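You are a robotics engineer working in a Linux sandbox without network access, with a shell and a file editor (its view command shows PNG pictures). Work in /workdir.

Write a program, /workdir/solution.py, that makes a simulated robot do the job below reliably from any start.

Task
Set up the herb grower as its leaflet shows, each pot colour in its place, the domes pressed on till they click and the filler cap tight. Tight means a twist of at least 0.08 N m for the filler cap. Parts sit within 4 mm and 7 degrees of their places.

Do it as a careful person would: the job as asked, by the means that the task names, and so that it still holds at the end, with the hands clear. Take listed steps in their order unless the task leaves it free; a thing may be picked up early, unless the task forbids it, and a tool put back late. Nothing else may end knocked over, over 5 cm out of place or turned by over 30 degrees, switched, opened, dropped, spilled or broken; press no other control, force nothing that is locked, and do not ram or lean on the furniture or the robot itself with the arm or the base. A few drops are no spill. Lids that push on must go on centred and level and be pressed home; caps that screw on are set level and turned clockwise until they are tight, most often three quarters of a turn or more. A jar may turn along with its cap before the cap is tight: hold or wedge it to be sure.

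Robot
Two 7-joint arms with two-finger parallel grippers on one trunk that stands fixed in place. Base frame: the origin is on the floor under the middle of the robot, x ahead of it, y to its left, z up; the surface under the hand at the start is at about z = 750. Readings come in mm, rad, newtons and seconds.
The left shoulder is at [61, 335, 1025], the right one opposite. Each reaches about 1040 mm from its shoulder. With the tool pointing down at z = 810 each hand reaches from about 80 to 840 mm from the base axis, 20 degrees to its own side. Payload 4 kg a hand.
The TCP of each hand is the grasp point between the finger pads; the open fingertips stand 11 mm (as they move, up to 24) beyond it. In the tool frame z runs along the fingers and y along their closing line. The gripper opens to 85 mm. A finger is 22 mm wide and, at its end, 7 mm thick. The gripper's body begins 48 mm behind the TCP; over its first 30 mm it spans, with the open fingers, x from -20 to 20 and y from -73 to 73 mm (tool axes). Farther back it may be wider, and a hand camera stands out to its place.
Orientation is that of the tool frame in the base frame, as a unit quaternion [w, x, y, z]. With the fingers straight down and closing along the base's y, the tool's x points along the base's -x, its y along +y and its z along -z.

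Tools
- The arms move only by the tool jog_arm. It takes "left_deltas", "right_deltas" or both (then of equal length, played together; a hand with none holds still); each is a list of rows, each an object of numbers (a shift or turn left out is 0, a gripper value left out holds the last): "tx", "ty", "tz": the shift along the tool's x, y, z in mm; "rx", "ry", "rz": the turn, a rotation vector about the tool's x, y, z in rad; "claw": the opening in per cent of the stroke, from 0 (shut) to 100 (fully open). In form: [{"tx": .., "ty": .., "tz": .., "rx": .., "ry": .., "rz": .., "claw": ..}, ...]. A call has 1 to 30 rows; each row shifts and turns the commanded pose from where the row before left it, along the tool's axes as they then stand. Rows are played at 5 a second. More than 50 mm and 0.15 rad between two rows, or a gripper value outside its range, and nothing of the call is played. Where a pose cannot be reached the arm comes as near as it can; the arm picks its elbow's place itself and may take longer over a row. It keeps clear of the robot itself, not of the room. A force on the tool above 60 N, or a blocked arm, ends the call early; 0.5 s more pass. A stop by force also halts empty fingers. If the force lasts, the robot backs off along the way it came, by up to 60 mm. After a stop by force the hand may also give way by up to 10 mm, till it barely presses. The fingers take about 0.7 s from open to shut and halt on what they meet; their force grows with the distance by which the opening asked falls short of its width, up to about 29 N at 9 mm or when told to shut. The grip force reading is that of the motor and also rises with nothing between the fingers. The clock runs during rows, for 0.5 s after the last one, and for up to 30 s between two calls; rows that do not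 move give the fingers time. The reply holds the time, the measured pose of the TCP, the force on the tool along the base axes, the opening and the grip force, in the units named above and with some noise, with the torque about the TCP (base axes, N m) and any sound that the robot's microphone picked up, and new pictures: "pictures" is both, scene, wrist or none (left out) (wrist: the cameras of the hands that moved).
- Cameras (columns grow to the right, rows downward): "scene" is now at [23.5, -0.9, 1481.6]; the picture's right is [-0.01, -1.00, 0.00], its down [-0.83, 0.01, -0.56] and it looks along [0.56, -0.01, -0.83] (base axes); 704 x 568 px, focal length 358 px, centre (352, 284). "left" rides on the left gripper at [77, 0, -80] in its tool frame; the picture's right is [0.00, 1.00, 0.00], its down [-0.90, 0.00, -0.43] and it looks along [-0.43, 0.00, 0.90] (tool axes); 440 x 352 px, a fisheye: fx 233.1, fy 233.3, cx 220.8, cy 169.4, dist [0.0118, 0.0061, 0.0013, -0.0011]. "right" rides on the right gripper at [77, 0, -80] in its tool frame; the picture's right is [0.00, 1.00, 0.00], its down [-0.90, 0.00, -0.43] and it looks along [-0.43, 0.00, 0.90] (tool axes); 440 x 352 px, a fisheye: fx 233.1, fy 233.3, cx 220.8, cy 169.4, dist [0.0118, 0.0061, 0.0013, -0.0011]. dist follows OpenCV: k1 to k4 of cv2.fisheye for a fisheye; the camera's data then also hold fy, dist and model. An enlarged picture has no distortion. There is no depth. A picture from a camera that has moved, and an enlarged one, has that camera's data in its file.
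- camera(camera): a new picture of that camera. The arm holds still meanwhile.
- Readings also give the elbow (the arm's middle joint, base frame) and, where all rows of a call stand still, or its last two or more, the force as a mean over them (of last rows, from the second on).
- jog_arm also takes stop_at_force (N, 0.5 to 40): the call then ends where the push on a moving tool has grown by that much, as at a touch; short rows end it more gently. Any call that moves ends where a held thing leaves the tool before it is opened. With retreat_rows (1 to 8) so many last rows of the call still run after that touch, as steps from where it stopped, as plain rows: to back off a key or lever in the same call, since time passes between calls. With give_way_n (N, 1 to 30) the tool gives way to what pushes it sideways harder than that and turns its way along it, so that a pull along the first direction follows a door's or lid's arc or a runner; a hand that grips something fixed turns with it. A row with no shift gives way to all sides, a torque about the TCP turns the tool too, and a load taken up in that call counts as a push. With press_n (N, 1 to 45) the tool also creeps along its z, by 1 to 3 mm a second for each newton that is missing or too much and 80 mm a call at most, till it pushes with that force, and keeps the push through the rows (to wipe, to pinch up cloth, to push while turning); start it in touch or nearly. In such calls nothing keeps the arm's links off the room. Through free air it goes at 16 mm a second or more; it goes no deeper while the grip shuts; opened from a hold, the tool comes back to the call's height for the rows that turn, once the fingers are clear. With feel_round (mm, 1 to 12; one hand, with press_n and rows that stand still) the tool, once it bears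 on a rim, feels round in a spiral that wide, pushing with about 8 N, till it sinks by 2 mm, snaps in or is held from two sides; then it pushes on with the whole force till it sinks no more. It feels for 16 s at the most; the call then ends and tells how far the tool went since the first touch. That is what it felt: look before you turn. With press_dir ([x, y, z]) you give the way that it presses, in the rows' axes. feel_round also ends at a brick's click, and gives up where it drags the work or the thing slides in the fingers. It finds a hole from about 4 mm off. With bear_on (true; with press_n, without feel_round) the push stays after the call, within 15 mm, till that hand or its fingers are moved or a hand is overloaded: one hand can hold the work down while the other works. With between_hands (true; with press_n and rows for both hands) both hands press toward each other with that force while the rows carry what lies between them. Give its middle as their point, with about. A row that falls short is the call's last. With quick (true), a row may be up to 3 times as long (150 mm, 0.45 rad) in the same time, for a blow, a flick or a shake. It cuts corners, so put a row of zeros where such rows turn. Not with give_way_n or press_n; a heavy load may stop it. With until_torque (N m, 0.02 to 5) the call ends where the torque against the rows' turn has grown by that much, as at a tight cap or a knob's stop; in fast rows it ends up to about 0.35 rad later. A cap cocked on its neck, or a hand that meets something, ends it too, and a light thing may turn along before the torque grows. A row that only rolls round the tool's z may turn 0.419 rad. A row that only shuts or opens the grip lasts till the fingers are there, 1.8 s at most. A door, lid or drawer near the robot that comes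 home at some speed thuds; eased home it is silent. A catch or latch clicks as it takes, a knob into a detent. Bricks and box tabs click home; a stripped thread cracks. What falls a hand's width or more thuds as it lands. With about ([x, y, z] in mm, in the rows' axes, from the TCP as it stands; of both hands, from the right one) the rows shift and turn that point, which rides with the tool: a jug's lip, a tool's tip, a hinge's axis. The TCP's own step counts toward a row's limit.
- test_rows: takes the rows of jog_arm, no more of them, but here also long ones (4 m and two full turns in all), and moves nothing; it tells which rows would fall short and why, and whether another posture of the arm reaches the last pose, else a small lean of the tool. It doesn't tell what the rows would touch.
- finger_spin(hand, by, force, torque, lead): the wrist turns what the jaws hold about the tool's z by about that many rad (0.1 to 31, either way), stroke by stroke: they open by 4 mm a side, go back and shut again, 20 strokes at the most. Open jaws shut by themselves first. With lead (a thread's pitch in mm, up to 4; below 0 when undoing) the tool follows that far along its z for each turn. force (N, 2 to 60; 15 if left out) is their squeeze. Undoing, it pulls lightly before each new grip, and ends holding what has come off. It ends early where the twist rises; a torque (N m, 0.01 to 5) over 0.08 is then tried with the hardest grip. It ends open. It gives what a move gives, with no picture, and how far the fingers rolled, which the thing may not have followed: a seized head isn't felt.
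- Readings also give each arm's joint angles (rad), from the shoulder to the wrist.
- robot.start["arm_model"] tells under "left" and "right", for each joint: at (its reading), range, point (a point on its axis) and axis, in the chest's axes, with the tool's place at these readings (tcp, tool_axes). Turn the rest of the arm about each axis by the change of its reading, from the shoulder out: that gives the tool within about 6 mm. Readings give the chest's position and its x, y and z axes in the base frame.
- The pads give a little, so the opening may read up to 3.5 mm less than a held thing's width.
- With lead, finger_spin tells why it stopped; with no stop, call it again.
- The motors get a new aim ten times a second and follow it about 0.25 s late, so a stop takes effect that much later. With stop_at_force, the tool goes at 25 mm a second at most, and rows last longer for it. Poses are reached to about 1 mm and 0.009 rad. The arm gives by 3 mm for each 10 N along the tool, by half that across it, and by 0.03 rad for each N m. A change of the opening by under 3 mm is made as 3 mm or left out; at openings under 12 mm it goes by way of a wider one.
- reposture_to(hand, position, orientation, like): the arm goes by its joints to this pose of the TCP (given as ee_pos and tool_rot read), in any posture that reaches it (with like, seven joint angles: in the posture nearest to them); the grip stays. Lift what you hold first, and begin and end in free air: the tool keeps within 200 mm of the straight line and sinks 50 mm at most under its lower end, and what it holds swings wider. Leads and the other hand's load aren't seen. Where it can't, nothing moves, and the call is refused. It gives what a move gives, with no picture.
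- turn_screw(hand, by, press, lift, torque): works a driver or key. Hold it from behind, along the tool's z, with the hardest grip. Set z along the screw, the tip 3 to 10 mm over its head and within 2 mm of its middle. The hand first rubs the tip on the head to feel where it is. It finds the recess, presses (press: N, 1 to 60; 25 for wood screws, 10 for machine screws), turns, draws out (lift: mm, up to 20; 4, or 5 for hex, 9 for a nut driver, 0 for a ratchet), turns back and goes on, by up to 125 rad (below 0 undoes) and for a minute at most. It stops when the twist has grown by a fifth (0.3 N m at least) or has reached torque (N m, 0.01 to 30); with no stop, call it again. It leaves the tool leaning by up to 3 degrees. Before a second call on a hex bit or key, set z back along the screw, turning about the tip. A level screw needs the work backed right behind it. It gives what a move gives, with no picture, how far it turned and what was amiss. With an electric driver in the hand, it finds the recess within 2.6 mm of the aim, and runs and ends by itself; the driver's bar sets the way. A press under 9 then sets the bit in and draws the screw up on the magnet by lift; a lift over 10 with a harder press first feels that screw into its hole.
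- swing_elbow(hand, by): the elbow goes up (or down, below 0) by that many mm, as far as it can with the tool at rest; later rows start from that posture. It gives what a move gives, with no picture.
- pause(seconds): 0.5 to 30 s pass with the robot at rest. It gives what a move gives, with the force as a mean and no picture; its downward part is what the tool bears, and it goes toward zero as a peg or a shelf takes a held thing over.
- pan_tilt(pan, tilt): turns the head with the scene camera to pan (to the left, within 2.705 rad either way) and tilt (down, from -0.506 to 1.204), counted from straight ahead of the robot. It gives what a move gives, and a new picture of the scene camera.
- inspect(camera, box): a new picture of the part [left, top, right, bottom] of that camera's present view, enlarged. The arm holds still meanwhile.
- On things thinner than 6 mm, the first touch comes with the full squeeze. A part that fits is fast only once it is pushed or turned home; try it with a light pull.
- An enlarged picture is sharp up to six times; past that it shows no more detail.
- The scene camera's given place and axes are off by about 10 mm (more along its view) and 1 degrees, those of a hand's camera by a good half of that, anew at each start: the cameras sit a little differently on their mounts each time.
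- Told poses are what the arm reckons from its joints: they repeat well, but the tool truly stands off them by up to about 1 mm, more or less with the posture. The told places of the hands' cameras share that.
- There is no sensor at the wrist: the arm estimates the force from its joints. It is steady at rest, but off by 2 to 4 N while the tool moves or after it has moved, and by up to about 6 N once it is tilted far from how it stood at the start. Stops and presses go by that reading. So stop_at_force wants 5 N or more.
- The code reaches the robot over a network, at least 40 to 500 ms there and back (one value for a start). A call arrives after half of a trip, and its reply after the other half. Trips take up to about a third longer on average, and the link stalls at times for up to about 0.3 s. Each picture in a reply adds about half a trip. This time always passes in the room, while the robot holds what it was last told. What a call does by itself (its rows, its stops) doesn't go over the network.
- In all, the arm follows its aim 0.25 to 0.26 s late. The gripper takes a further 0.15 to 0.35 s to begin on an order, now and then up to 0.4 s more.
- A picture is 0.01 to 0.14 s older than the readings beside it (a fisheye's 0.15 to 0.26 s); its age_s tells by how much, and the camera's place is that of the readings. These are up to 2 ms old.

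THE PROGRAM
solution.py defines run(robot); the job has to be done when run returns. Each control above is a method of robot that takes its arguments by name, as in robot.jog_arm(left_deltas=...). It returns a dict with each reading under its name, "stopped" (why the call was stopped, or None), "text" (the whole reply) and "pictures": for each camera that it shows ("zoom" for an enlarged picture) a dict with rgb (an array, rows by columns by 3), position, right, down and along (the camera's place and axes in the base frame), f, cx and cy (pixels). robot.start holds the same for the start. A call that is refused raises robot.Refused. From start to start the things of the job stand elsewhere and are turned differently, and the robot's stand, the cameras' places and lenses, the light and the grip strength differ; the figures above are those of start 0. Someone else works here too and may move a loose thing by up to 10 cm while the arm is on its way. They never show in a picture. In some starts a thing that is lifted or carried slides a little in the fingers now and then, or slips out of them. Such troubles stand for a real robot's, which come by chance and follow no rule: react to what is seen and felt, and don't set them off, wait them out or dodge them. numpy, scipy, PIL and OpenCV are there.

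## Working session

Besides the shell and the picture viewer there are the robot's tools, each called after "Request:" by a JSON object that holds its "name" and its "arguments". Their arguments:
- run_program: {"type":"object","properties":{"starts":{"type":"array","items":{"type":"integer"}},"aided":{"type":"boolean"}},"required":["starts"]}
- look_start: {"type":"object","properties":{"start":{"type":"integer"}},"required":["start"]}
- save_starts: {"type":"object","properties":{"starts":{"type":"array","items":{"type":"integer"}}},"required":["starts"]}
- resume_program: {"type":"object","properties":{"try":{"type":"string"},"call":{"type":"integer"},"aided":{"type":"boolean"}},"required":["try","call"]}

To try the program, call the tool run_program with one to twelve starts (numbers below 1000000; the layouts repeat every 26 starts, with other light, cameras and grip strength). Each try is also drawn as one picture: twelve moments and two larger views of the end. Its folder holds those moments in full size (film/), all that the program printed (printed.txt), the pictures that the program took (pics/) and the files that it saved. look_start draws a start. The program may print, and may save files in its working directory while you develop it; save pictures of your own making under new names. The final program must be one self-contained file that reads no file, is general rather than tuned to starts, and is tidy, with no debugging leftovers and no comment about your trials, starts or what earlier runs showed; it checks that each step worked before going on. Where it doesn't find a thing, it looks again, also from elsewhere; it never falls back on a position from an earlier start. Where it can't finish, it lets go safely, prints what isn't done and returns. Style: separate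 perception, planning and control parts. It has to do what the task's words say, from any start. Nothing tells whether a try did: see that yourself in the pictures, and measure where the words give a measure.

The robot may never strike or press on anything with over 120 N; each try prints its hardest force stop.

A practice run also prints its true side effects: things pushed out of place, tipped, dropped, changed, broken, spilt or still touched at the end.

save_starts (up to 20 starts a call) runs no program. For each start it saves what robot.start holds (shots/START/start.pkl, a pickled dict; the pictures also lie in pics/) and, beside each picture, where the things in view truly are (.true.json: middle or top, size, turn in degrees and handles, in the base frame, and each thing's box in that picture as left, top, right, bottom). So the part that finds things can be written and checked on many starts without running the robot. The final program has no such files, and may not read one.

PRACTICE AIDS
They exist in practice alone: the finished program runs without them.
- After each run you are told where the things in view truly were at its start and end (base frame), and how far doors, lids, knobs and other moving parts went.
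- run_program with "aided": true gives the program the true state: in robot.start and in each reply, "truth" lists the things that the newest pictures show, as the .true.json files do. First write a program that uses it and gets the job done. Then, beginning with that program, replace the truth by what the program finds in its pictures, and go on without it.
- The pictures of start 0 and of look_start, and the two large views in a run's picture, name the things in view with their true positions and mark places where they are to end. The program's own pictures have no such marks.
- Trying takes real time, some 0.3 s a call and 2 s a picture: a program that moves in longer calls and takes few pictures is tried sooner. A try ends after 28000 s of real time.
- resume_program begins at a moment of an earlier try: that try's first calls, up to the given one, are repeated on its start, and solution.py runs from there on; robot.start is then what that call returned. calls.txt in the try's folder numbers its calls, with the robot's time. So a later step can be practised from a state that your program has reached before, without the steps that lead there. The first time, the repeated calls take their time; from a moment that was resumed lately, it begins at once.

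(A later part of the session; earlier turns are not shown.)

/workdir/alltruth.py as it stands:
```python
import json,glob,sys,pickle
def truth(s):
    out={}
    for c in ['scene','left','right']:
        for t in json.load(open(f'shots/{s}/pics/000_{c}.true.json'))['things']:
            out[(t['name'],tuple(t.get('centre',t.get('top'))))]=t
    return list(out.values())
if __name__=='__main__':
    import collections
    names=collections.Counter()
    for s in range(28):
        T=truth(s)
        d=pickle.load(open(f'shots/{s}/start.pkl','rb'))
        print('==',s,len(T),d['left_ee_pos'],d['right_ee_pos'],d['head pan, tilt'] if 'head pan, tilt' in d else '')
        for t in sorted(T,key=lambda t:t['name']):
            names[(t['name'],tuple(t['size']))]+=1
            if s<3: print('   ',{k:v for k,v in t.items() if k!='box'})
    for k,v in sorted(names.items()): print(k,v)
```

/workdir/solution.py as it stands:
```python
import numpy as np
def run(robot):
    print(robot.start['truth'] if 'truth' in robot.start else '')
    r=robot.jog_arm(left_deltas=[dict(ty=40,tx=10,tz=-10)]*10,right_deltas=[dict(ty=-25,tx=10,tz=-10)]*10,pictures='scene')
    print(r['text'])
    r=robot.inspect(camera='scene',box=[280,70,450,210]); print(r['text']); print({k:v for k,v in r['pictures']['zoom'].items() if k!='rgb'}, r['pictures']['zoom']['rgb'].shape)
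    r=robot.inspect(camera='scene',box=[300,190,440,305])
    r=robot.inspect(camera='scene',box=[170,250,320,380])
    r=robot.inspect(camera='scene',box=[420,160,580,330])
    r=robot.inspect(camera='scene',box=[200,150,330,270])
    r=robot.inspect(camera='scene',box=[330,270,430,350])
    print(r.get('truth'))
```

View /workdir/runs/004_start0/film.png

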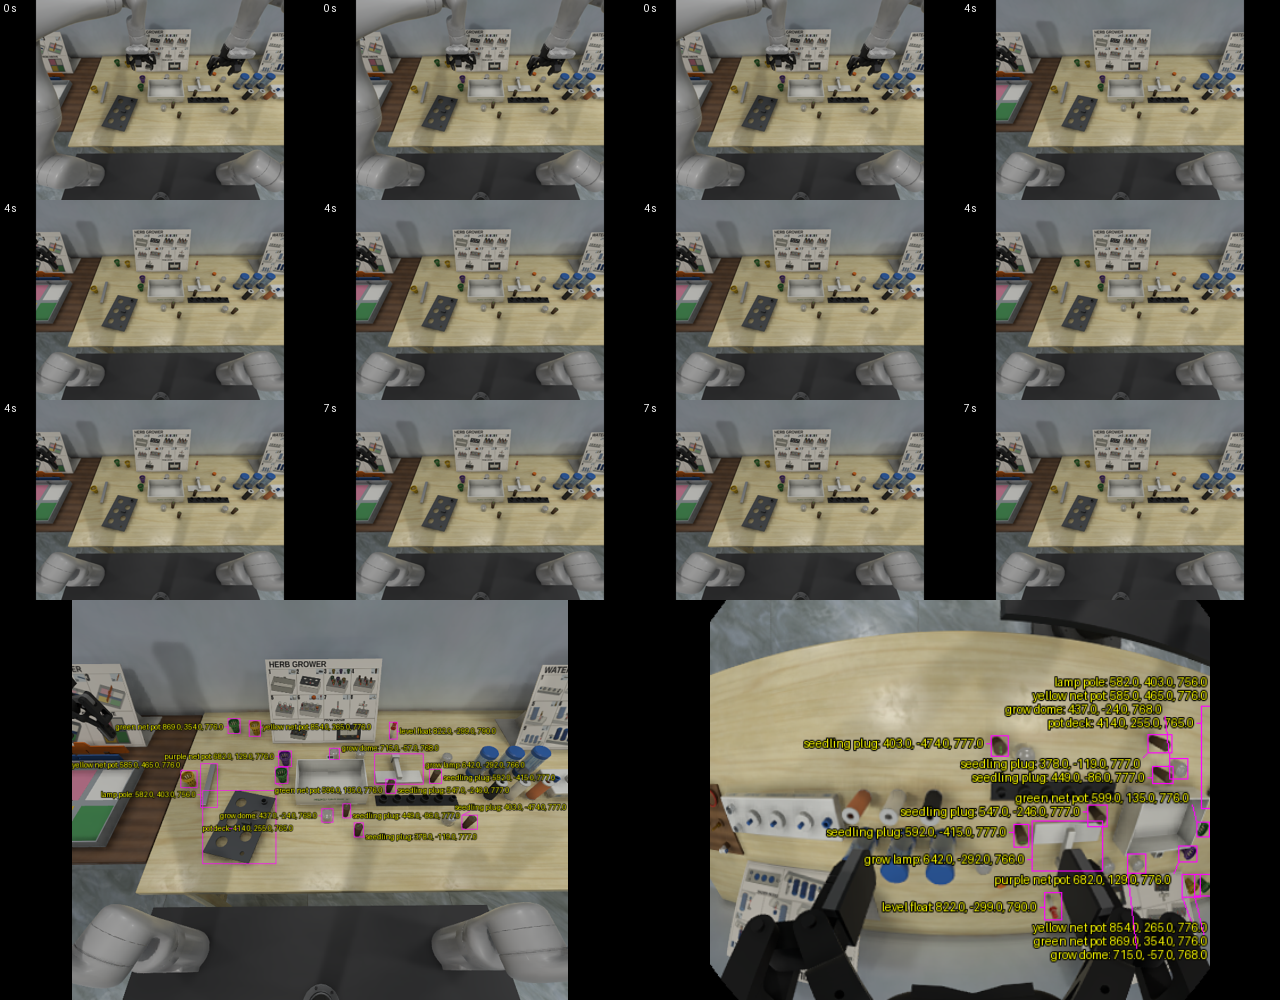

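View /workdir/runs/004_start0/pics/002_zoom.png

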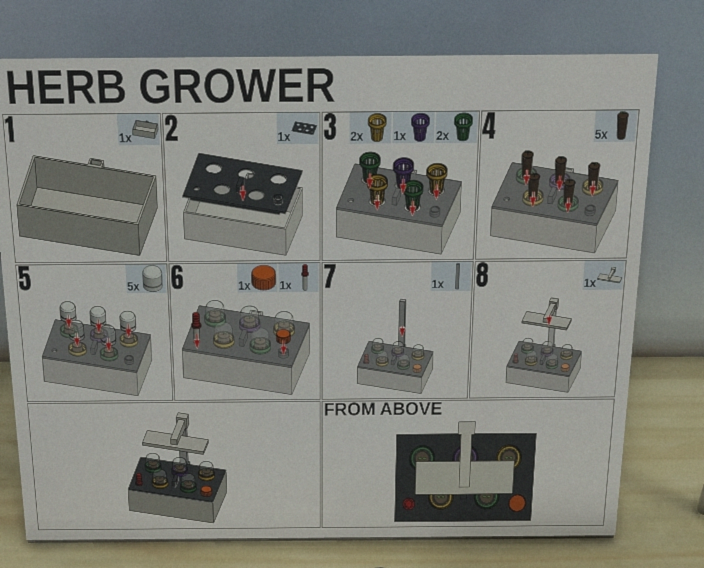

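View /workdir/runs/004_start0/pics/003_zoom.png

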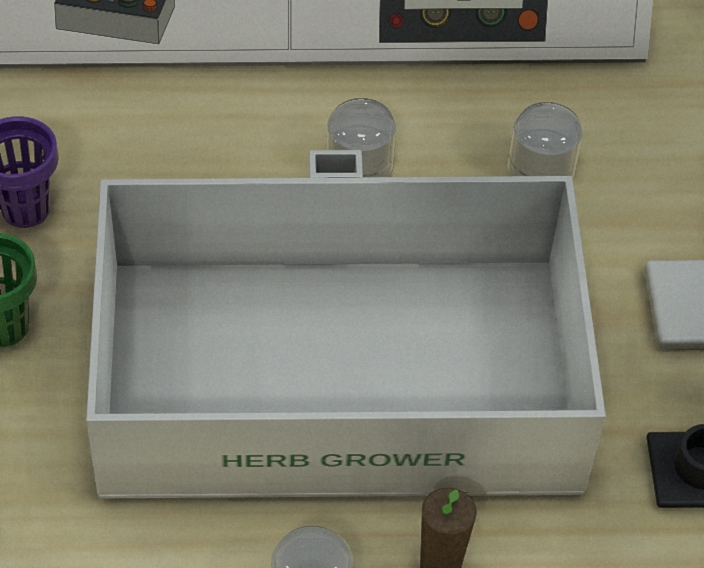

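View /workdir/runs/004_start0/pics/004_zoom.png

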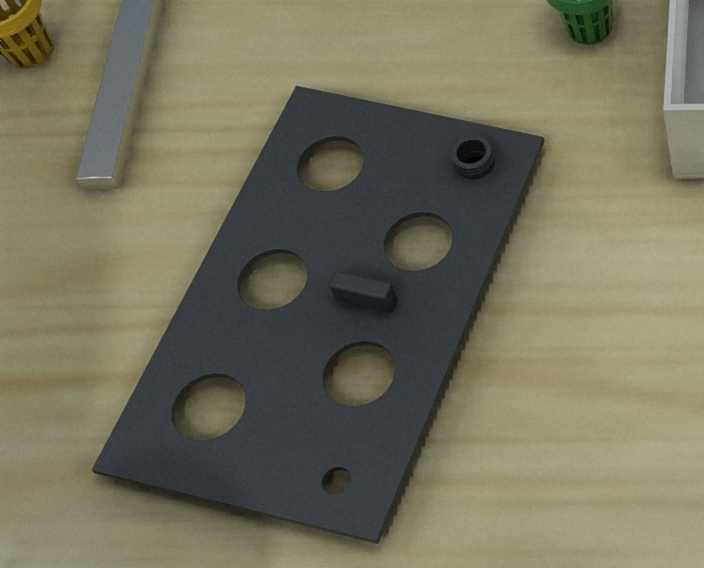

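View /workdir/runs/004_start0/pics/005_zoom.png

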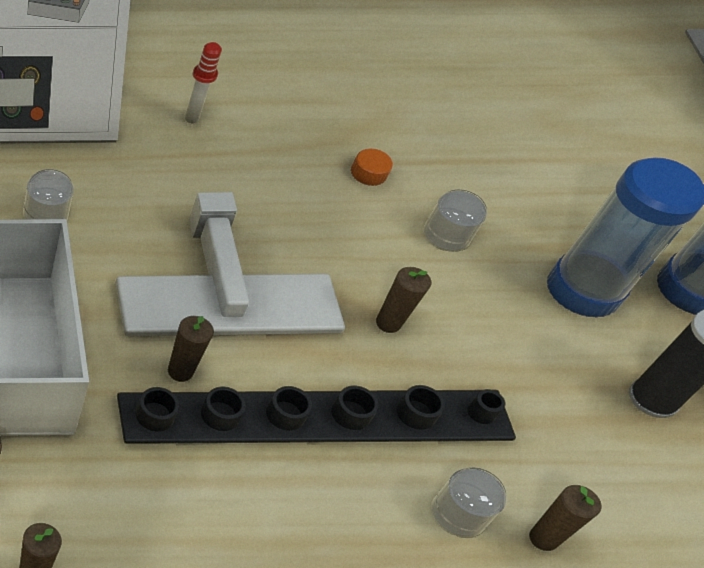

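```bash
cd /workdir; mkdir -p tmp; cat > mont.py <<'E'
import cv2,numpy as np,sys
def mont(ims,cols,size=None,labels=None):
    if size is None: size=(ims[0].shape[1],ims[0].shape[0])
    out=np.zeros(((len(ims)+cols-1)//cols*size[1],cols*size[0],3),np.uint8)
    for i,im in enumerate(ims):
        if im.ndim==2: im=cv2.cvtColor(im,cv2.COLOR_GRAY2BGR)
        t=cv2.resize(im,size,interpolation=cv2.INTER_AREA)
        if labels: 
            cv2.putText(t,str(labels[i]),(3,16),0,0.5,(0,0,0),3);cv2.putText(t,str(labels[i]),(3,16),0,0.5,(0,255,255),1)
        out[i//cols*size[1]:(i//cols+1)*size[1],i%cols*size[0]:(i%cols+1)*size[0]]=t
    return out
if __name__=='__main__':
    out,cols,w=sys.argv[1],int(sys.argv[2]),int(sys.argv[3])
    fs=sys.argv[4:]
    ims=[cv2.imread(f) for f in fs]
    cv2.imwrite(out,mont(ims,cols,(w,w*ims[0].shape[0]//ims[0].shape[1]),[f.split('/')[1][-10:]+' '+f.split('/')[-1][:-4] for f in fs]))
E
python3 mont.py tmp/m.png 3 600 shots/{2,3,4,5,6,7,8,9,10}/pics/000_scene.png
python3 - <<'E'
from alltruth import *
import numpy as np, collections
R=collections.defaultdict(list)
for s in range(26):
    for t in truth(s): R[t['name']].append(t['centre']+[t['yaw'],t['tilt'],t['foot_top_z'][0]])
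for k,v in R.items():
    v=np.array(v); print(k,v.min(0),v.max(0))
for k in ['pot deck','lamp pole','grow lamp','level float']:
    print(k,[tuple(int(a) for a in x[:4]) for x in R[k]])
print([tuple(int(a) for a in x[:3]) for x in R['seedling plug'] if x[5]>750])
for s in (0,26,1,27):
    print(s,[(t['name'],t['centre']) for t in truth(s)][:4])
for s in range(28):
    d=pickle.load(open(f'shots/{s}/start.pkl','rb'))
    p=d['pictures']
    print(s,d['chest position'],p['scene']['position'],p['scene']['f'],p['scene']['rgb'].shape,p['left']['f'],p['left']['cx'],p['left']['cy'],p['left']['dist'],p['right']['f'])
E
```

```text
pot deck [ 410.  158.  765. -179.    0.  750.] [601. 362. 765. 177.   0. 750.]
green net pot [ 377.  -35.  776. -147.    0.  750.] [921. 540. 776. 168.   0. 750.]
seedling plug [ 326. -540.  761. -180.    0.  742.] [887.  99. 782. 179.  87. 755.]
purple net pot [ 368.  129.  776. -126.    0.  750.] [923. 536. 776. 162.   0. 750.]
yellow net pot [ 391. -140.  776. -175.    0.  750.] [946. 568. 776. 171.   0. 750.]
level float [ 328. -613.  790. -179.    0.  750.] [ 846. -120.  795.  171.    0.  755.]
lamp pole [ 443.  312.  756. -106.   90.  750.] [690. 510. 756. -68.  90. 750.]
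grow lamp [ 642. -435.  766. -178.    0.  750.] [ 825. -197.  766.  180.    0.  750.]
grow dome [ 301. -547.  768. -174.    0.  750.] [905. 136. 768. 180.   0. 750.]
pot deck [(414, 255, 765, -14), (599, 313, 765, 163), (410, 188, 765, -94), (411, 230, 765, -163), (456, 227, 765, 163), (506, 158, 765, 177), (498, 254, 765, -85), (441, 307, 765, 86), (466, 291, 765, -159), (600, 161, 765, -90), (562, 322, 765, -11), (469, 314, 765, -154), (547, 247, 765, -83), (601, 288, 765, -92), (512, 296, 765, -81), (487, 362, 765, -25), (594, 291, 765, 81), (470, 294, 765, 134), (537, 294, 765, 16), (487, 267, 765, 169), (566, 233, 765, 157), (541, 286, 765, 31), (437, 232, 765, -167), (555, 295, 765, -90), (452, 293, 765, -62), (508, 294, 765, -179)]
lamp pole [(582, 403, 756, -88), (557, 475, 756, -88), (505, 374, 756, -106), (500, 455, 756, -71), (565, 362, 756, -89), (517, 396, 756, -68), (521, 414, 756, -87), (690, 446, 756, -88), (491, 448, 756, -84), (539, 312, 756, -91), (621, 480, 756, -79), (560, 460, 756, -90), (522, 425, 756, -84), (443, 470, 756, -94), (560, 460, 756, -90), (538, 510, 756, -92), (559, 497, 756, -85), (530, 465, 756, -86), (639, 470, 756, -86), (536, 431, 756, -84), (522, 398, 756, -92), (631, 448, 756, -92), (638, 416, 756, -93), (514, 483, 756, -90), (556, 495, 756, -78), (462, 433, 756, -105)]
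grow lamp [(642, -292, 766, -90), (683, -242, 766, -91), (690, -331, 766, -92), (697, -337, 766, -89), (694, -355, 766, -90), (685, -338, 766, -95), (737, -435, 766, -78), (701, -257, 766, -93), (682, -224, 766, -87), (705, -369, 766, -88), (775, -268, 766, -85), (694, -255, 766, -90), (732, -331, 766, 180), (706, -254, 766, -91), (656, -243, 766, 77), (685, -197, 766, -85), (732, -230, 766, -88), (694, -255, 766, -90), (708, -270, 766, -91), (751, -295, 766, -87), (694, -305, 766, -90), (811, -292, 766, -178), (788, -354, 766, 5), (688, -276, 766, -91), (825, -318, 766, -84), (694, -305, 766, -90)]
level float [(822, -299, 790, 27), (570, -356, 790, 19), (581, -397, 790, -45), (567, -301, 790, -76), (464, -613, 790, -39), (846, -547, 790, 168), (385, -442, 790, 138), (334, -187, 790, -21), (328, -178, 790, -124), (387, -223, 790, 83), (527, -392, 790, -23), (565, -232, 790, 44), (426, -280, 790, 63), (706, -453, 790, -167), (637, -463, 790, 166), (597, -378, 790, 21), (689, -457, 790, 70), (577, -455, 790, 86), (585, -451, 790, 171), (482, -556, 790, 119), (693, -502, 790, 89), (488, -120, 790, 168), (382, -206, 790, 148), (578, -430, 790, -165), (339, -314, 790, 114), (528, -301, 795, -179)]
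[(507, -387, 782), (484, -416, 782), (516, -288, 782)]
0 [('pot deck', [414.0, 255.0, 765.0]), ('green net pot', [599.0, 135.0, 776.0]), ('seedling plug', [547.0, -246.0, 777.0]), ('purple net pot', [682.0, 129.0, 776.0])]
26 [('pot deck', [414.0, 255.0, 765.0]), ('green net pot', [599.0, 135.0, 776.0]), ('seedling plug', [547.0, -246.0, 777.0]), ('purple net pot', [682.0, 129.0, 776.0])]
1 [('pot deck', [599.0, 313.0, 765.0]), ('green net pot', [484.0, 540.0, 776.0]), ('seedling plug', [863.0, -311.0, 777.0]), ('purple net pot', [860.0, 391.0, 776.0])]
27 [('pot deck', [599.0, 314.0, 765.0]), ('green net pot', [484.0, 540.0, 776.0]), ('seedling plug', [864.0, -311.0, 777.0]), ('purple net pot', [859.0, 391.0, 776.0])]
0 [0.1, -0.0, 1025.0] [ 2.3500e+01 -9.0000e-01  1.4816e+03] 358.4 (568, 704, 3) 233.1 220.8 169.4 [ 0.0118  0.0061  0.0013 -0.0011] 233.1
1 [-0.1, -0.0, 1024.9] [  31.9   -2.4 1492.1] 282.9 (568, 704, 3) 233.1 220.8 169.4 [ 0.0118  0.0061  0.0013 -0.0011] 233.1
2 [-0.0, -0.0, 1024.8] [  25.1   -9.7 1484.1] 267.0 (568, 704, 3) 233.1 220.8 169.4 [ 0.0118  0.0061  0.0013 -0.0011] 233.1
3 [-0.0, 0.1, 1024.7] [  22.7   -5.4 1480.9] 264.1 (568, 704, 3) 233.1 220.8 169.4 [ 0.0118  0.0061  0.0013 -0.0011] 233.1
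4 [0.1, 0.1, 1024.7] [  24.9  -11.7 1484.1] 294.8 (568, 704, 3) 233.1 220.8 169.4 [ 0.0118  0.0061  0.0013 -0.0011] 233.1
5 [0.1, -0.1, 1024.8] [  34.3  -13.4 1496.9] 277.8 (568, 704, 3) 233.1 220.8 169.4 [ 0.0118  0.0061  0.0013 -0.0011] 233.1
6 [-0.1, -0.1, 1025.0] [ 2.7700e+01 -1.0000e+00  1.4866e+03] 343.0 (568, 704, 3) 233.1 220.8 169.4 [ 0.0118  0.0061  0.0013 -0.0011] 233.1
7 [0.1, 0.1, 1024.9] [1.4200e+01 7.0000e-01 1.4727e+03] 335.9 (568, 704, 3) 233.1 220.8 169.4 [ 0.0118  0.0061  0.0013 -0.0011] 233.1
8 [-0.1, -0.1, 1024.9] [  25.3    7.5 1484. ] 295.6 (568, 704, 3) 233.1 220.8 169.4 [ 0.0118  0.0061  0.0013 -0.0011] 233.1
9 [0.0, 0.1, 1024.8] [  28.4  -18.  1489.7] 344.2 (568, 704, 3) 233.1 220.8 169.4 [ 0.0118  0.0061  0.0013 -0.0011] 233.1
10 [-0.0, 0.3, 1024.9] [  23.6   -5.5 1481.9] 340.0 (568, 704, 3) 233.1 220.8 169.4 [ 0.0118  0.0061  0.0013 -0.0011] 233.1
11 [-0.1, -0.1, 1024.7] [  27.2    8.4 1486.4] 311.9 (568, 704, 3) 233.1 220.8 169.4 [ 0.0118  0.0061  0.0013 -0.0011] 233.1
12 [-0.1, 0.2, 1024.8] [  22.    -6.  1480.3] 339.3 (568, 704, 3) 233.1 220.8 169.4 [ 0.0118  0.0061  0.0013 -0.0011] 233.1
13 [-0.2, -0.0, 1024.8] [2.3400e+01 2.0000e-01 1.4815e+03] 357.2 (568, 704, 3) 233.1 220.8 169.4 [ 0.0118  0.0061  0.0013 -0.0011] 233.1
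14 [-0.0, -0.1, 1024.8] [  24.8    5.5 1483.3] 337.6 (568, 704, 3) 233.1 220.8 169.4 [ 0.0118  0.0061  0.0013 -0.0011] 233.1
15 [-0.2, 0.1, 1025.0] [  27.8    9.  1487.3] 297.4 (568, 704, 3) 233.1 220.8 169.4 [ 0.0118  0.0061  0.0013 -0.0011] 233.1
16 [0.1, 0.1, 1024.7] [3.1800e+01 1.0000e-01 1.4918e+03] 274.8 (568, 704, 3) 233.1 220.8 169.4 [ 0.0118  0.0061  0.0013 -0.0011] 233.1
17 [0.0, 0.1, 1024.7] [2.3200e+01 1.0000e+00 1.4813e+03] 273.2 (568, 704, 3) 233.1 220.8 169.4 [ 0.0118  0.0061  0.0013 -0.0011] 233.1
18 [0.1, 0.1, 1024.8] [ 2.4600e+01 -8.0000e-01  1.4828e+03] 287.0 (568, 704, 3) 233.1 220.8 169.4 [ 0.0118  0.0061  0.0013 -0.0011] 233.1
19 [0.0, 0.1, 1024.8] [  30.6   -6.6 1490.6] 329.5 (568, 704, 3) 233.1 220.8 169.4 [ 0.0118  0.0061  0.0013 -0.0011] 233.1
20 [-0.1, -0.1, 1025.0] [  25.9   -3.4 1484.4] 334.2 (568, 704, 3) 233.1 220.8 169.4 [ 0.0118  0.0061  0.0013 -0.0011] 233.1
21 [-0.1, -0.1, 1024.7] [  27.     8.5 1486.2] 306.0 (568, 704, 3) 233.1 220.8 169.4 [ 0.0118  0.0061  0.0013 -0.0011] 233.1
22 [0.0, 0.0, 1024.9] [  28.3    2.1 1487.3] 270.1 (568, 704, 3) 233.1 220.8 169.4 [ 0.0118  0.0061  0.0013 -0.0011] 233.1
23 [-0.1, 0.1, 1024.9] [2.6700e+01 1.0000e+00 1.4852e+03] 275.0 (568, 704, 3) 233.1 220.8 169.4 [ 0.0118  0.0061  0.0013 -0.0011] 233.1
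24 [-0.1, 0.1, 1024.7] [  26.3    7.  1485.2] 326.1 (568, 704, 3) 233.1 220.8 169.4 [ 0.0118  0.0061  0.0013 -0.0011] 233.1
25 [0.0, 0.1, 1024.8] [  22.9   -1.7 1481.1] 299.3 (568, 704, 3) 233.1 220.8 169.4 [ 0.0118  0.0061  0.0013 -0.0011] 233.1
26 [-0.2, -0.1, 1024.4] [  25.3   -1.7 1483.7] 330.5 (568, 704, 3) 233.1 220.8 169.4 [ 0.0118  0.0061  0.0013 -0.0011] 233.1
27 [-0.1, -0.1, 1024.6] [  34.7   -1.7 1496.2] 361.1 (568, 704, 3) 233.1 220.8 169.4 [ 0.0118  0.0061  0.0013 -0.0011] 233.1
```

View /workdir/tmp/m.png

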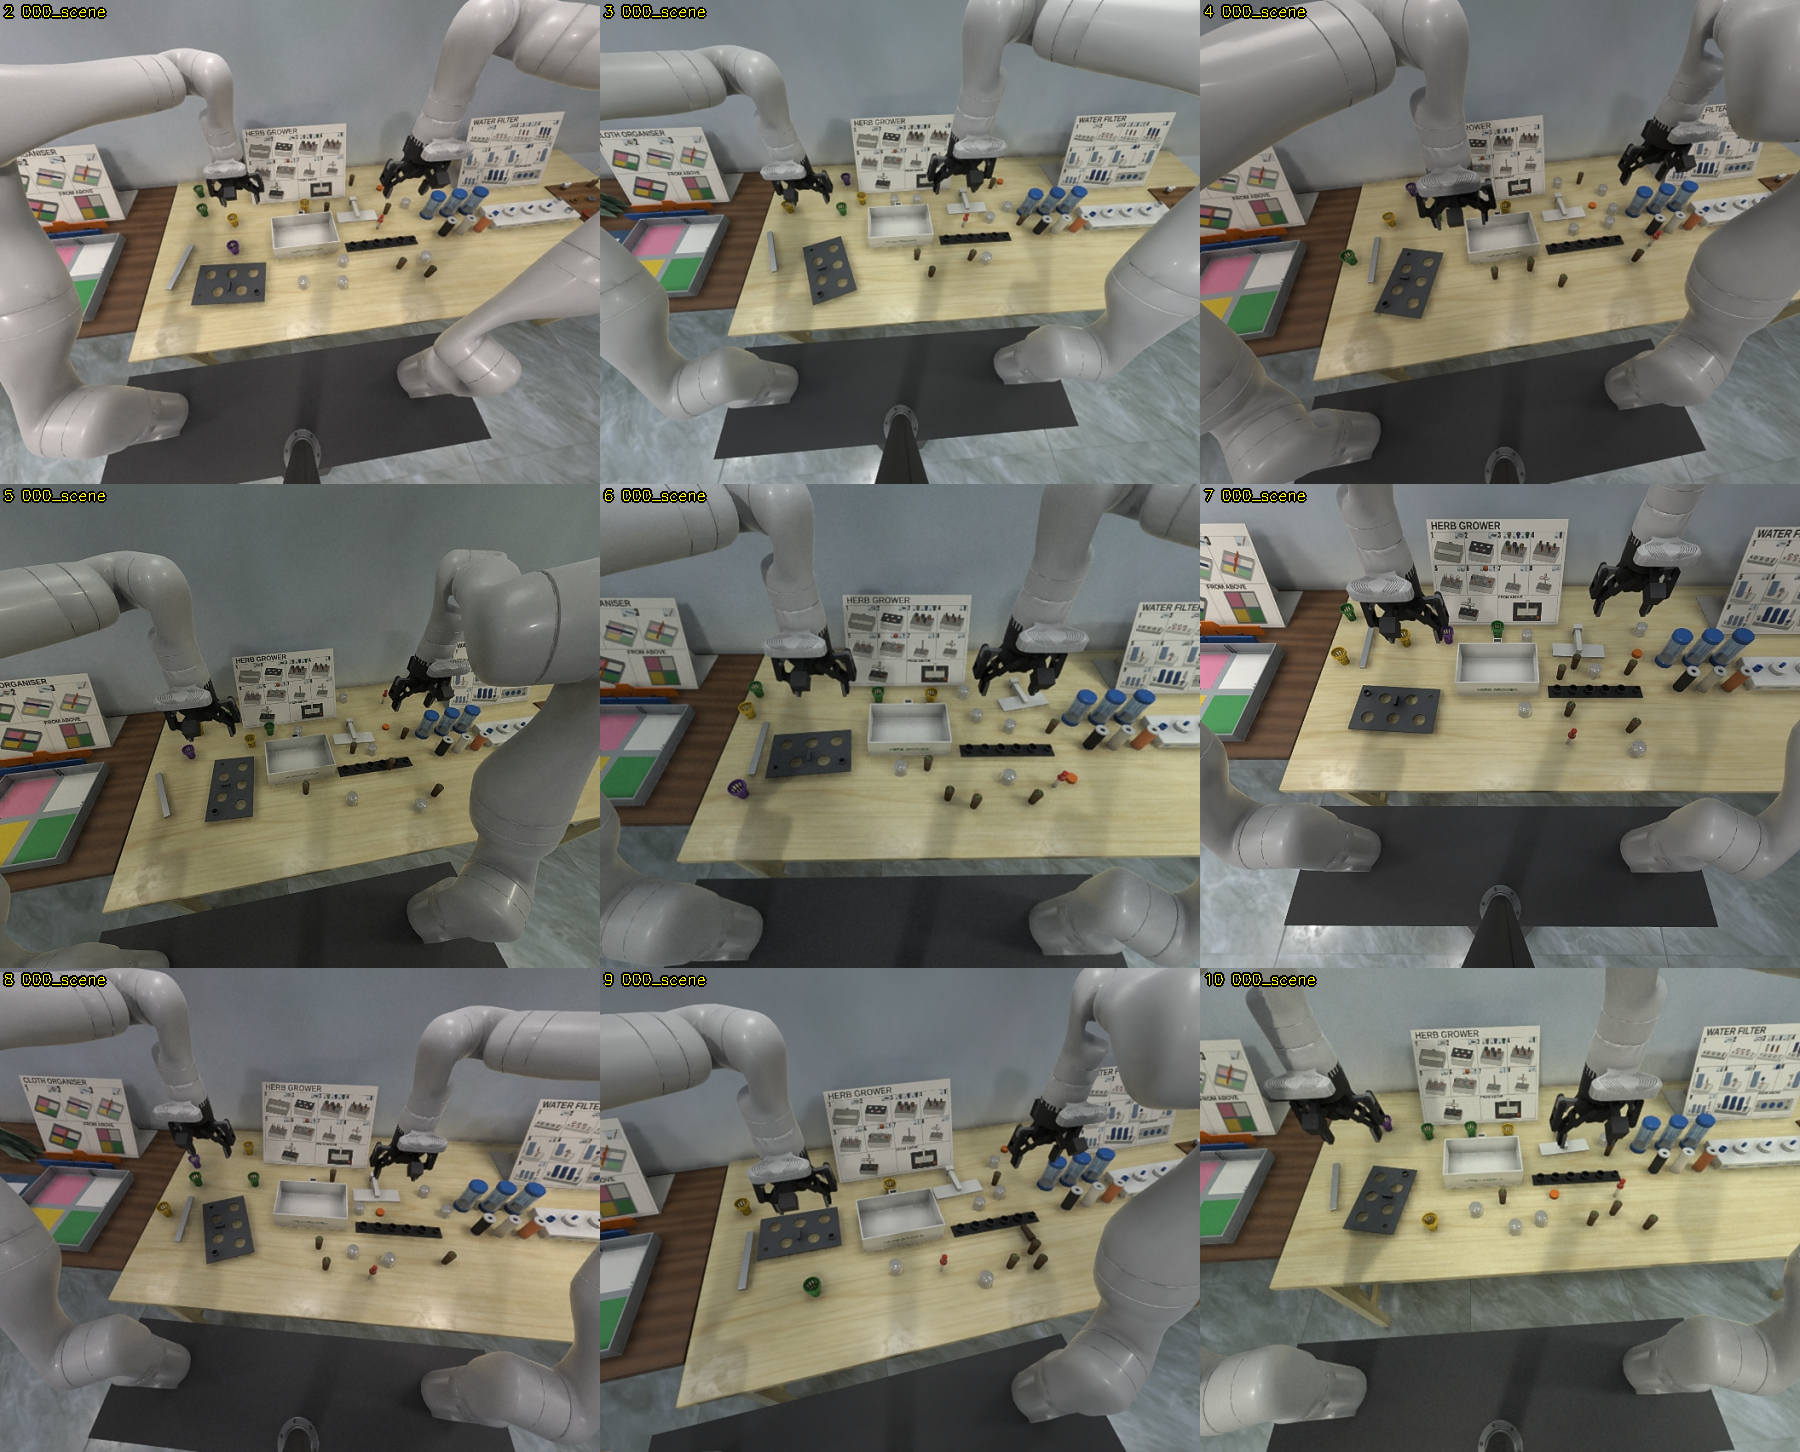

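```bash
cd /workdir; mkdir -p dev; cat > dev/lib0.py <<'E'
import numpy as np, cv2
from scipy.spatial.transform import Rotation as Rot

DOWN = np.diag([-1.0, 1.0, -1.0])
def rz(a): return Rot.from_rotvec([0, 0, a]).as_matrix()
def ry(a): return Rot.from_rotvec([0, a, 0]).as_matrix()
def orient(yaw, tilt=0.0):
    """yaw: direction from TCP to camera; tilt: fingers swing toward that direction"""
    return rz(np.radians(yaw)) @ ry(-np.radians(tilt)) @ np.diag([1.0, -1.0, -1.0])
def q2R(q): return Rot.from_quat([q[1], q[2], q[3], q[0]]).as_matrix()
def R2q(R):
    q = Rot.from_matrix(R).as_quat(); return [float(q[3]), float(q[0]), float(q[1]), float(q[2])]
class Arm:
    def __init__(s, robot, name):
        s.robot, s.name = robot, name
        s.take(robot.start); s.cp, s.cR = s.p.copy(), s.R.copy()
    def take(s, r):
        n = s.name
        s.last = r
        s.p = np.array(r[n + '_ee_pos'], float); s.R = q2R(r[n + '_tool_rot'])
        s.F = np.array(r[n + '_ft_force']); s.gap = r[n + '_finger_gap']; s.q = r[n + '_joint angles']
    def jog(s, rows, **kw):
        r = s.robot.jog_arm(**{s.name + '_deltas': rows}, **kw); s.take(r)
        if r['stopped']: print('STOP', s.name, r['stopped'])
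        return r
    def move(s, p, R=None, step=40, claw=None, **kw):
        p = np.array(p, float); R = s.R if R is None else R
        rv = Rot.from_matrix(s.R.T @ R).as_rotvec()
        n = int(max(1, np.ceil(np.linalg.norm(p - s.p) / step), np.ceil(np.linalg.norm(rv) / 0.14)))
        rows = []; Rc = s.R.copy(); d = (p - s.p) / n; dR = Rot.from_rotvec(rv / n).as_matrix()
        for i in range(n):
            t = Rc.T @ d
            row = dict(tx=t[0], ty=t[1], tz=t[2], rx=rv[0] / n, ry=rv[1] / n, rz=rv[2] / n)
            if claw is not None: row['claw'] = claw
            rows.append({k: float(v) for k, v in row.items()}); Rc = Rc @ dR
        for i in range(0, n, 30): r = s.jog(rows[i:i + 30], **kw)
        s.show('move', p, R)
        return r
    def show(s, tag, p=None, R=None):
        e = '' if p is None else 'err %s rot %s' % (np.round(s.p - p, 1), np.round(np.degrees(Rot.from_matrix(s.R @ R.T).as_rotvec()), 2))
        print(s.last['time_s'], s.name, tag, s.p, e, 'F', s.F, 'gap', s.gap, 'q', np.round(s.q, 2))
    def grip(s, claw):
        r = s.jog([dict(claw=claw)]); s.show('grip'); return r
    def repost(s, p, R, **kw):
        r = s.robot.reposture_to(hand=s.name, position=[float(v) for v in p], orientation=R2q(R), **kw); s.take(r); s.show('repost', np.array(p, float), R); return r
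    def look_at(s, target, yaw, tilt, dist):
        R = orient(yaw, tilt); ax = R @ np.array([-0.43, 0, 0.903])
        return s.move(np.array(target) - dist * ax - R @ np.array([77, 0, -80.]), R)
    def zoom(s, w=220, c=(220, 170)):
        h = w * 0.8
        return s.robot.inspect(camera=s.name, box=[c[0] - w / 2, c[1] - h / 2, c[0] + w / 2, c[1] + h / 2])
E
cat > dev/e1.py <<'E'
def run(robot):
    L, Rr = Arm(robot, 'left'), Arm(robot, 'right')
    for i in range(3):
        r = L.jog([dict(tx=0.0)]); L.show('zero')
    print(r['text']); print([k for k in r])
    L.move([500, 300, 1050], orient(270)); L.move([500, 300, 1050], orient(0))
    Rr.move([500, -300, 1050], orient(90)); Rr.move([500, -300, 1050], orient(0))
    for i in range(3):
        r = L.jog([dict(tx=0.0)]); L.show('zero')
    L.look_at([414, 255, 760], 0, 25, 300)
    r = robot.camera(camera='left'); print(r['text']); print({k: v for k, v in r['pictures']['left'].items() if k != 'rgb'})
    r = L.zoom(220); print(r['text']); print({k: v for k, v in r['pictures']['zoom'].items() if k != 'rgb'}, r['pictures']['zoom']['rgb'].shape)
    r = L.zoom(440,(220,176)); print(r['text']); print({k: v for k, v in r['pictures']['zoom'].items() if k != 'rgb'}, r['pictures']['zoom']['rgb'].shape)
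    r = L.zoom(100,(100,80)); print(r['text']); print({k: v for k, v in r['pictures']['zoom'].items() if k != 'rgb'}, r['pictures']['zoom']['rgb'].shape)
    L.look_at([414, 255, 760], 0, 0, 250); L.zoom(220)
    L.look_at([599, 135, 780], 0, 25, 220); L.zoom(80)
    L.look_at([599, 135, 780], 0, -20, 220); L.zoom(80)
    L.move([500, 400, 1050], orient(0))
    Rr.look_at([580, -30, 820], 0, 25, 280); Rr.zoom(240)
    Rr.look_at([660, -25, 820], 0, 25, 200); Rr.zoom(80)
    Rr.look_at([437, -24, 770], 0, 25, 220); Rr.zoom(80)
    Rr.look_at([437, -24, 770], 0, -20, 220); Rr.zoom(80)
    Rr.look_at([642, -292, 766], 0, 25, 250); Rr.zoom(200)
    Rr.look_at([642, -292, 766], 90, -20, 250); Rr.zoom(200)
    robot.camera(camera='scene')
E
cat dev/lib0.py dev/e1.py > solution.py
```

```text
(no output)
```

Request:
{"name": "run_program", "arguments": {"starts": [0]}}

```text
start 0: the program ran to its end; ended at 50 s after 35 calls; force stops 0; side effects: none; picture: runs/005_start0/film.png
truly, at the start (base frame, mm): pot deck middle [414.0, 255.0, 765.0], turned -14.0 degrees; green net pot middle [599.0, 135.0, 776.0], turned -18.0 degrees; seedling plug middle [547.0, -246.0, 777.0], turned 148.0 degrees; purple net pot middle [682.0, 129.0, 776.0], turned -7.0 degrees; seedling plug middle [403.0, -474.0, 777.0], turned -170.0 degrees; yellow net pot middle [854.0, 265.0, 776.0], turned -109.0 degrees; seedling plug middle [592.0, -415.0, 777.0], turned 96.0 degrees; yellow net pot middle [585.0, 465.0, 776.0], turned -14.0 degrees; seedling plug middle [449.0, -86.0, 777.0], turned 153.0 degrees; green net pot middle [869.0, 354.0, 776.0], turned 63.0 degrees; seedling plug middle [378.0, -119.0, 777.0], turned 121.0 degrees; level float middle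 [822.0, -299.0, 790.0], turned 27.0 degrees; lamp pole middle [582.0, 403.0, 756.0], turned -88.0 degrees; grow lamp middle [642.0, -292.0, 766.0], turned -90.0 degrees; grow dome middle [715.0, -57.0, 768.0], turned -101.0 degrees; grow dome middle [437.0, -24.0, 768.0], turned -133.0 degrees
truly, at the end (base frame, mm): pot deck middle [414.0, 255.0, 765.0], turned -14.0 degrees; green net pot middle [599.0, 135.0, 776.0], turned -18.0 degrees; seedling plug middle [547.0, -246.0, 777.0], turned 148.0 degrees; purple net pot middle [682.0, 129.0, 776.0], turned -7.0 degrees; seedling plug middle [403.0, -474.0, 777.0], turned -170.0 degrees; yellow net pot middle [854.0, 265.0, 776.0], turned -109.0 degrees; seedling plug middle [592.0, -415.0, 777.0], turned 96.0 degrees; yellow net pot middle [585.0, 465.0, 776.0], turned -14.0 degrees; seedling plug middle [449.0, -86.0, 777.0], turned 153.0 degrees; green net pot middle [869.0, 354.0, 776.0], turned 63.0 degrees; seedling plug middle [378.0, -119.0, 777.0], turned 121.0 degrees; level float middle [822.0, -299.0, 790.0], turned 27.0 degrees; lamp pole middle [582.0, 403.0, 756.0], turned -88.0 degrees; grow lamp middle [642.0, -292.0, 766.0], turned -90.0 degrees; grow dome middle [715.0, -57.0, 768.0], turned -101.0 degrees; grow dome middle [437.0, -24.0, 768.0], turned -133.0 degrees
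.0011]), 'model': 'fisheye', 'age_s': 0.198}
1.76 times; it has an f, cx and cy of its own
{'position': array([ 416.6,  255. , 1059.9]), 'right': array([ 4.0e-04, -1.0e+00,  2.7e-03]), 'down': array([-1.00e+00, -4.00e-04,  1.03e-02]), 'along': array([-0.0103, -0.0027, -1.    ]), 'f': 410.4, 'cx': 221.6, 'cy': 218.5, 'age_s': 0.194} (440, 440, 3)
0.44 times; it has an f, cx and cy of its own
{'position': array([ 416.6,  255.1, 1059.8]), 'right': array([ 4.0e-04, -1.0e+00,  2.6e-03]), 'down': array([-1.00e+00, -4.00e-04,  1.07e-02]), 'along': array([-0.0107, -0.0026, -1.    ]), 'f': 102.6, 'cx': 219.8, 'cy': 219.8, 'age_s': 0.177} (440, 440, 3)
2.70 times; it has an f, cx and cy of its own
{'position': array([ 416.6,  255.1, 1059.8]), 'right': array([ 4.0e-04, -1.0e+00,  2.6e-03]), 'down': array([-1.00e+00, -3.00e-04,  1.06e-02]), 'along': array([-0.0106, -0.0026, -1.    ]), 'f': 628.3, 'cx': 639.5, 'cy': 531.4, 'age_s': 0.193} (440, 440, 3)
24.3 left move [444.7 254.4 906.1] err [ 0.2 -0.6  0.4] rot [-0.23 -0.23 -0.23] F [ 0.1 -0.2  0.1] gap 85.2 q [ 0.1   0.37 -0.11  1.9   0.05  0.87 -0.24]
26.6 left move [565.4 136.2 894.4] err [ 0.6  1.2 -0.6] rot [0.57 0.4  0.6 ] F [-0.1 -0.5 -2.4] gap 85.2 q [ 0.56  0.49  0.12  1.85  0.35  0.44 -0.77]
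29.5 left move [653.  134.3 887.5] err [-3.1 -0.7  2. ] rot [-0.27 -2.28 -0.19] F [-1.2 -0.1 -0.3] gap 85.2 q [ 0.26  1.27 -0.1   0.2   0.    1.96 -0.3 ]
33.2 left move [ 499.4  400.4 1049.6] err [-0.6  0.4 -0.4] rot [ 0.11  0.   -0.23] F [ 0.9 -0.2 -1.5] gap 85.2 q [-0.22  0.34 -0.08  1.44  0.03  1.37  0.14]
35.4 right move [545.8 -29.3 995.5] err [-0.5  0.7  0.5] rot [0.2  0.04 0.16] F [ 2.3 -0.7 -0.2] gap 85.2 q [ 0.39  0.48 -0.48  1.55  0.66  0.93 -1.12]
37.2 right move [625.9 -25.5 915.1] err [ 0.3 -0.5  0.1] rot [ 0.09 -0.18  0.14] F [2.  0.3 2.1] gap 85.2 q [ 0.38  0.71 -0.39  1.43  0.74  0.81 -1.1 ]
39.6 right move [402.8 -24.  885.3] err [-0.   0.   0.3] rot [ 0.11 -0.41  0.02] F [ 4.5 -2.6 -0.1] gap 85.2 q [ 0.73  0.45 -0.32  2.03  0.93  0.65 -1.75]
42.1 right move [494.2 -23.3 875. ] err [ 0.1  0.7 -0.5] rot [ 0.09  0.15 -0.13] F [ 0.  -0.6  1.5] gap 85.2 q [ 0.23  1.01 -0.7   1.04  0.34  1.52 -0.8 ]
44.9 right move [ 608.3 -292.9  911.6] err [ 0.3 -0.9  0.6] rot [-0.41  0.4   0.26] F [ 1.8 -1.7  2. ] gap 85.2 q [-0.32  0.54 -0.59  1.82  0.74  0.53 -0.72]
48.7 right move [ 641.8 -213.1  892.4] err [-0.2  0.4 -0.1] rot [-0.03 -0.04 -0.24] F [ 2.1 -0.9  1.5] gap 85.2 q [ 0.06  1.02 -0.8   1.    0.94  1.59  0.81]
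```

```bash
cd /workdir; d=$(ls -d runs/* | tail -1); echo $d; cat $d/printed.txt; ls $d/pics
```

```text
runs/005_start0
1.4 left zero [ 535.3   90.3 1021. ]  F [-0.1  0.2  0.1] gap 85.2 q [ 0.18  0.62 -0.54  1.16  0.3   1.44  2.46]
2.4 left zero [ 535.3   90.3 1021. ]  F [-0.1  0.2  0.1] gap 85.2 q [ 0.18  0.62 -0.54  1.16  0.3   1.44  2.46]
3.4 left zero [ 535.3   90.3 1021. ]  F [-0.1  0.3  0.1] gap 85.2 q [ 0.18  0.62 -0.54  1.16  0.3   1.44  2.46]
time_s: 3.4
left_ee_pos: [535.3, 90.3, 1021.0]
left_tool_rot: [0.0, 0.0, 1.0, 0.0]
left_ft_force: [-0.1, 0.3, 0.1]
left_mean force: [-0.09, 0.24, 0.1]
left_wrist_torque: [-0.05, -0.01, 0.0]
left_finger_gap: 85.2
left_finger_force: 0.0
left_joint angles: [0.185, 0.616, -0.539, 1.164, 0.304, 1.438, 2.459]
left_elbow: [296.9, 292.1, 1370.1]
right_ee_pos: [460.2, -289.2, 1055.7]
right_tool_rot: [0.0, 0.0, 1.0, 0.0]
right_ft_force: [0.1, 0.0, 0.0]
right_mean force: [0.03, -0.05, 0.02]
right_wrist_torque: [0.01, 0.01, -0.01]
right_finger_gap: 85.2
right_finger_force: 0.1
right_joint angles: [-0.747, 0.613, -1.459, 1.536, 0.609, 1.536, 2.428]
right_elbow: [225.9, -499.1, 1373.1]
left joints allow a turn about the tool's z of: [0.873, -6.283]
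chest position: [0.1, -0.0, 1025.0]
chest axes: [[1.0, 0.0, 0.0], [0.0, 1.0, 0.0], [0.0, 0.0, 1.0]]
head pan, tilt: [-0.012, 0.977]
['stopped', 'text', 'time_s', 'left_ee_pos', 'left_tool_rot', 'left_ft_force', 'left_mean force', 'left_wrist_torque', 'left_finger_gap', 'left_finger_force', 'left_joint angles', 'left_elbow', 'right_ee_pos', 'right_tool_rot', 'right_ft_force', 'right_mean force', 'right_wrist_torque', 'right_finger_gap', 'right_finger_force', 'right_joint angles', 'right_elbow', "left joints allow a turn about the tool's z of", 'chest position', 'chest axes', 'head pan, tilt', 'pictures']
6.6 left move [ 500.1  300.  1050. ] err [0.1 0.  0. ] rot [-0.08 -0.08 -0.16] F [-1.  -0.6 -0.7] gap 85.2 q [-0.07  0.33 -0.19  1.45  0.06  1.36  1.45]
9.7 left move [ 500.5  299.9 1049.9] err [ 0.5 -0.1 -0.1] rot [0.   0.23 0.34] F [-1.5 -1.  -0.4] gap 85.2 q [ 0.13  0.32  0.09  1.45 -0.03  1.37 -0.04]
12.9 right move [ 500.7 -300.  1049.9] err [ 0.7  0.  -0.1] rot [-0.24  0.24 -0.32] F [-1.9 -1.2  1. ] gap 85.2 q [-0.52  0.48 -0.94  1.42  0.39  1.44  1.15]
16.1 right move [ 499.1 -300.  1050.1] err [-0.9  0.   0.1] rot [0.   0.   0.23] F [ 2.   0.1 -0.5] gap 85.2 q [-0.34  0.38 -0.6   1.44  0.21  1.38 -0.26]
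17.1 left zero [ 500.4  300.  1050. ]  F [0.2 0.  0.3] gap 85.2 q [ 0.13  0.32  0.09  1.45 -0.03  1.37 -0.04]
18.1 left zero [ 500.4  300.  1050. ]  F [0.2 0.1 0.3] gap 85.2 q [ 0.13  0.32  0.09  1.45 -0.03  1.37 -0.04]
19.1 left zero [ 500.4  300.  1050. ]  F [0.2 0.1 0.3] gap 85.2 q [ 0.13  0.32  0.09  1.45 -0.03  1.37 -0.04]
21.0 left move [380.2 255.6 954.3] err [-0.3  0.6 -0.7] rot [-0.11  0.04 -0.02] F [-0.4 -2.1 -0.1] gap 85.2 q [ 0.28 -0.07 -0.08  2.37  0.33  0.45 -0.63]
taken
{'position': array([ 416.4,  255. , 1060. ]), 'right': array([ 2.0e-04, -1.0e+00,  2.7e-03]), 'down': array([-1.0e+00, -2.0e-04,  9.4e-03]), 'along': array([-0.0094, -0.0027, -1.    ]), 'f': 233.1, 'cx': 220.8, 'cy': 169.4, 'fy': 233.3, 'dist': array([ 0.0118,  0.0061,  0.0013, -0.0011]), 'model': 'fisheye', 'age_s': 0.198}
1.76 times; it has an f, cx and cy of its own
{'position': array([ 416.6,  255. , 1059.9]), 'right': array([ 4.0e-04, -1.0e+00,  2.7e-03]), 'down': array([-1.00e+00, -4.00e-04,  1.03e-02]), 'along': array([-0.0103, -0.0027, -1.    ]), 'f': 410.4, 'cx': 221.6, 'cy': 218.5, 'age_s': 0.194} (440, 440, 3)
0.44 times; it has an f, cx and cy of its own
{'position': array([ 416.6,  255.1, 1059.8]), 'right': array([ 4.0e-04, -1.0e+00,  2.6e-03]), 'down': array([-1.00e+00, -4.00e-04,  1.07e-02]), 'along': array([-0.0107, -0.0026, -1.    ]), 'f': 102.6, 'cx': 219.8, 'cy': 219.8, 'age_s': 0.177} (440, 440, 3)
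2.70 times; it has an f, cx and cy of its own
{'position': array([ 416.6,  255.1, 1059.8]), 'right': array([ 4.0e-04, -1.0e+00,  2.6e-03]), 'down': array([-1.00e+00, -3.00e-04,  1.06e-02]), 'along': array([-0.0106, -0.0026, -1.    ]), 'f': 628.3, 'cx': 639.5, 'cy': 531.4, 'age_s': 0.193} (440, 440, 3)
24.3 left move [444.7 254.4 906.1] err [ 0.2 -0.6  0.4] rot [-0.23 -0.23 -0.23] F [ 0.1 -0.2  0.1] gap 85.2 q [ 0.1   0.37 -0.11  1.9   0.05  0.87 -0.24]
26.6 left move [565.4 136.2 894.4] err [ 0.6  1.2 -0.6] rot [0.57 0.4  0.6 ] F [-0.1 -0.5 -2.4] gap 85.2 q [ 0.56  0.49  0.12  1.85  0.35  0.44 -0.77]
29.5 left move [653.  134.3 887.5] err [-3.1 -0.7  2. ] rot [-0.27 -2.28 -0.19] F [-1.2 -0.1 -0.3] gap 85.2 q [ 0.26  1.27 -0.1   0.2   0.    1.96 -0.3 ]
33.2 left move [ 499.4  400.4 1049.6] err [-0.6  0.4 -0.4] rot [ 0.11  0.   -0.23] F [ 0.9 -0.2 -1.5] gap 85.2 q [-0.22  0.34 -0.08  1.44  0.03  1.37  0.14]
35.4 right move [545.8 -29.3 995.5] err [-0.5  0.7  0.5] rot [0.2  0.04 0.16] F [ 2.3 -0.7 -0.2] gap 85.2 q [ 0.39  0.48 -0.48  1.55  0.66  0.93 -1.12]
37.2 right move [625.9 -25.5 915.1] err [ 0.3 -0.5  0.1] rot [ 0.09 -0.18  0.14] F [2.  0.3 2.1] gap 85.2 q [ 0.38  0.71 -0.39  1.43  0.74  0.81 -1.1 ]
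39.6 right move [402.8 -24.  885.3] err [-0.   0.   0.3] rot [ 0.11 -0.41  0.02] F [ 4.5 -2.6 -0.1] gap 85.2 q [ 0.73  0.45 -0.32  2.03  0.93  0.65 -1.75]
42.1 right move [494.2 -23.3 875. ] err [ 0.1  0.7 -0.5] rot [ 0.09  0.15 -0.13] F [ 0.  -0.6  1.5] gap 85.2 q [ 0.23  1.01 -0.7   1.04  0.34  1.52 -0.8 ]
44.9 right move [ 608.3 -292.9  911.6] err [ 0.3 -0.9  0.6] rot [-0.41  0.4   0.26] F [ 1.8 -1.7  2. ] gap 85.2 q [-0.32  0.54 -0.59  1.82  0.74  0.53 -0.72]
48.7 right move [ 641.8 -213.1  892.4] err [-0.2  0.4 -0.1] rot [-0.03 -0.04 -0.24] F [ 2.1 -0.9  1.5] gap 85.2 q [ 0.06  1.02 -0.8   1.    0.94  1.59  0.81]
000_left.json
000_left.png
000_right.json
000_right.png
000_scene.json
000_scene.png
015_left.json
015_left.png
016_zoom.json
016_zoom.png
017_zoom.json
017_zoom.png
018_zoom.json
018_zoom.png
021_zoom.json
021_zoom.png
023_zoom.json
023_zoom.png
026_zoom.json
026_zoom.png
030_zoom.json
030_zoom.png
032_zoom.json
032_zoom.png
034_zoom.json
034_zoom.png
037_zoom.json
037_zoom.png
039_zoom.json
039_zoom.png
042_zoom.json
042_zoom.png
043_scene.json
043_scene.png
```

```bash
cd /workdir; python3 mont.py tmp/m.png 4 440 runs/005_start0/pics/0{16,17,21,23,26,30,32,34,37,39,42}_zoom.png runs/005_start0/pics/015_left.png; ls -la --time-style=full-iso runs/005_start0 runs/005_start0/pics | head -20
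```

```text
runs/005_start0:
total 1200
drwxr-xr-x 4 agent agent    4096 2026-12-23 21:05:31.578269602 +0000 .
drwxr-xr-x 5 agent agent    4096 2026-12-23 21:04:02.258266338 +0000 ..
-rw-r--r-- 1 agent agent     614 1970-01-01 00:00:00.000000000 +0000 calls.txt
drwxr-xr-x 2 agent agent    4096 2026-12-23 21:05:31.562269602 +0000 film
-rw-r--r-- 1 agent agent 1189262 1970-01-01 00:00:00.000000000 +0000 film.png
drwxr-xr-x 2 agent agent    4096 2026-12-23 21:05:20.837326981 +0000 pics
-rw-r--r-- 1 agent agent    5582 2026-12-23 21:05:17.644993792 +0000 printed.txt
-rw-r--r-- 1 agent agent    4475 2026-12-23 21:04:02.267448784 +0000 solution.py

runs/005_start0/pics:
total 4856
drwxr-xr-x 2 agent agent   4096 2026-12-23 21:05:20.837326981 +0000 .
drwxr-xr-x 4 agent agent   4096 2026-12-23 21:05:31.578269602 +0000 ..
-rw-r--r-- 1 agent agent    265 1970-01-01 00:00:00.000000000 +0000 000_left.json
-rw-r--r-- 1 agent agent 242698 1970-01-01 00:00:00.000000000 +0000 000_left.png
-rw-r--r-- 1 agent agent    272 1970-01-01 00:00:00.000000000 +0000 000_right.json
-rw-r--r-- 1 agent agent 201382 1970-01-01 00:00:00.000000000 +0000 000_right.png
-rw-r--r-- 1 agent agent    194 1970-01-01 00:00:00.000000000 +0000 000_scene.json
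```

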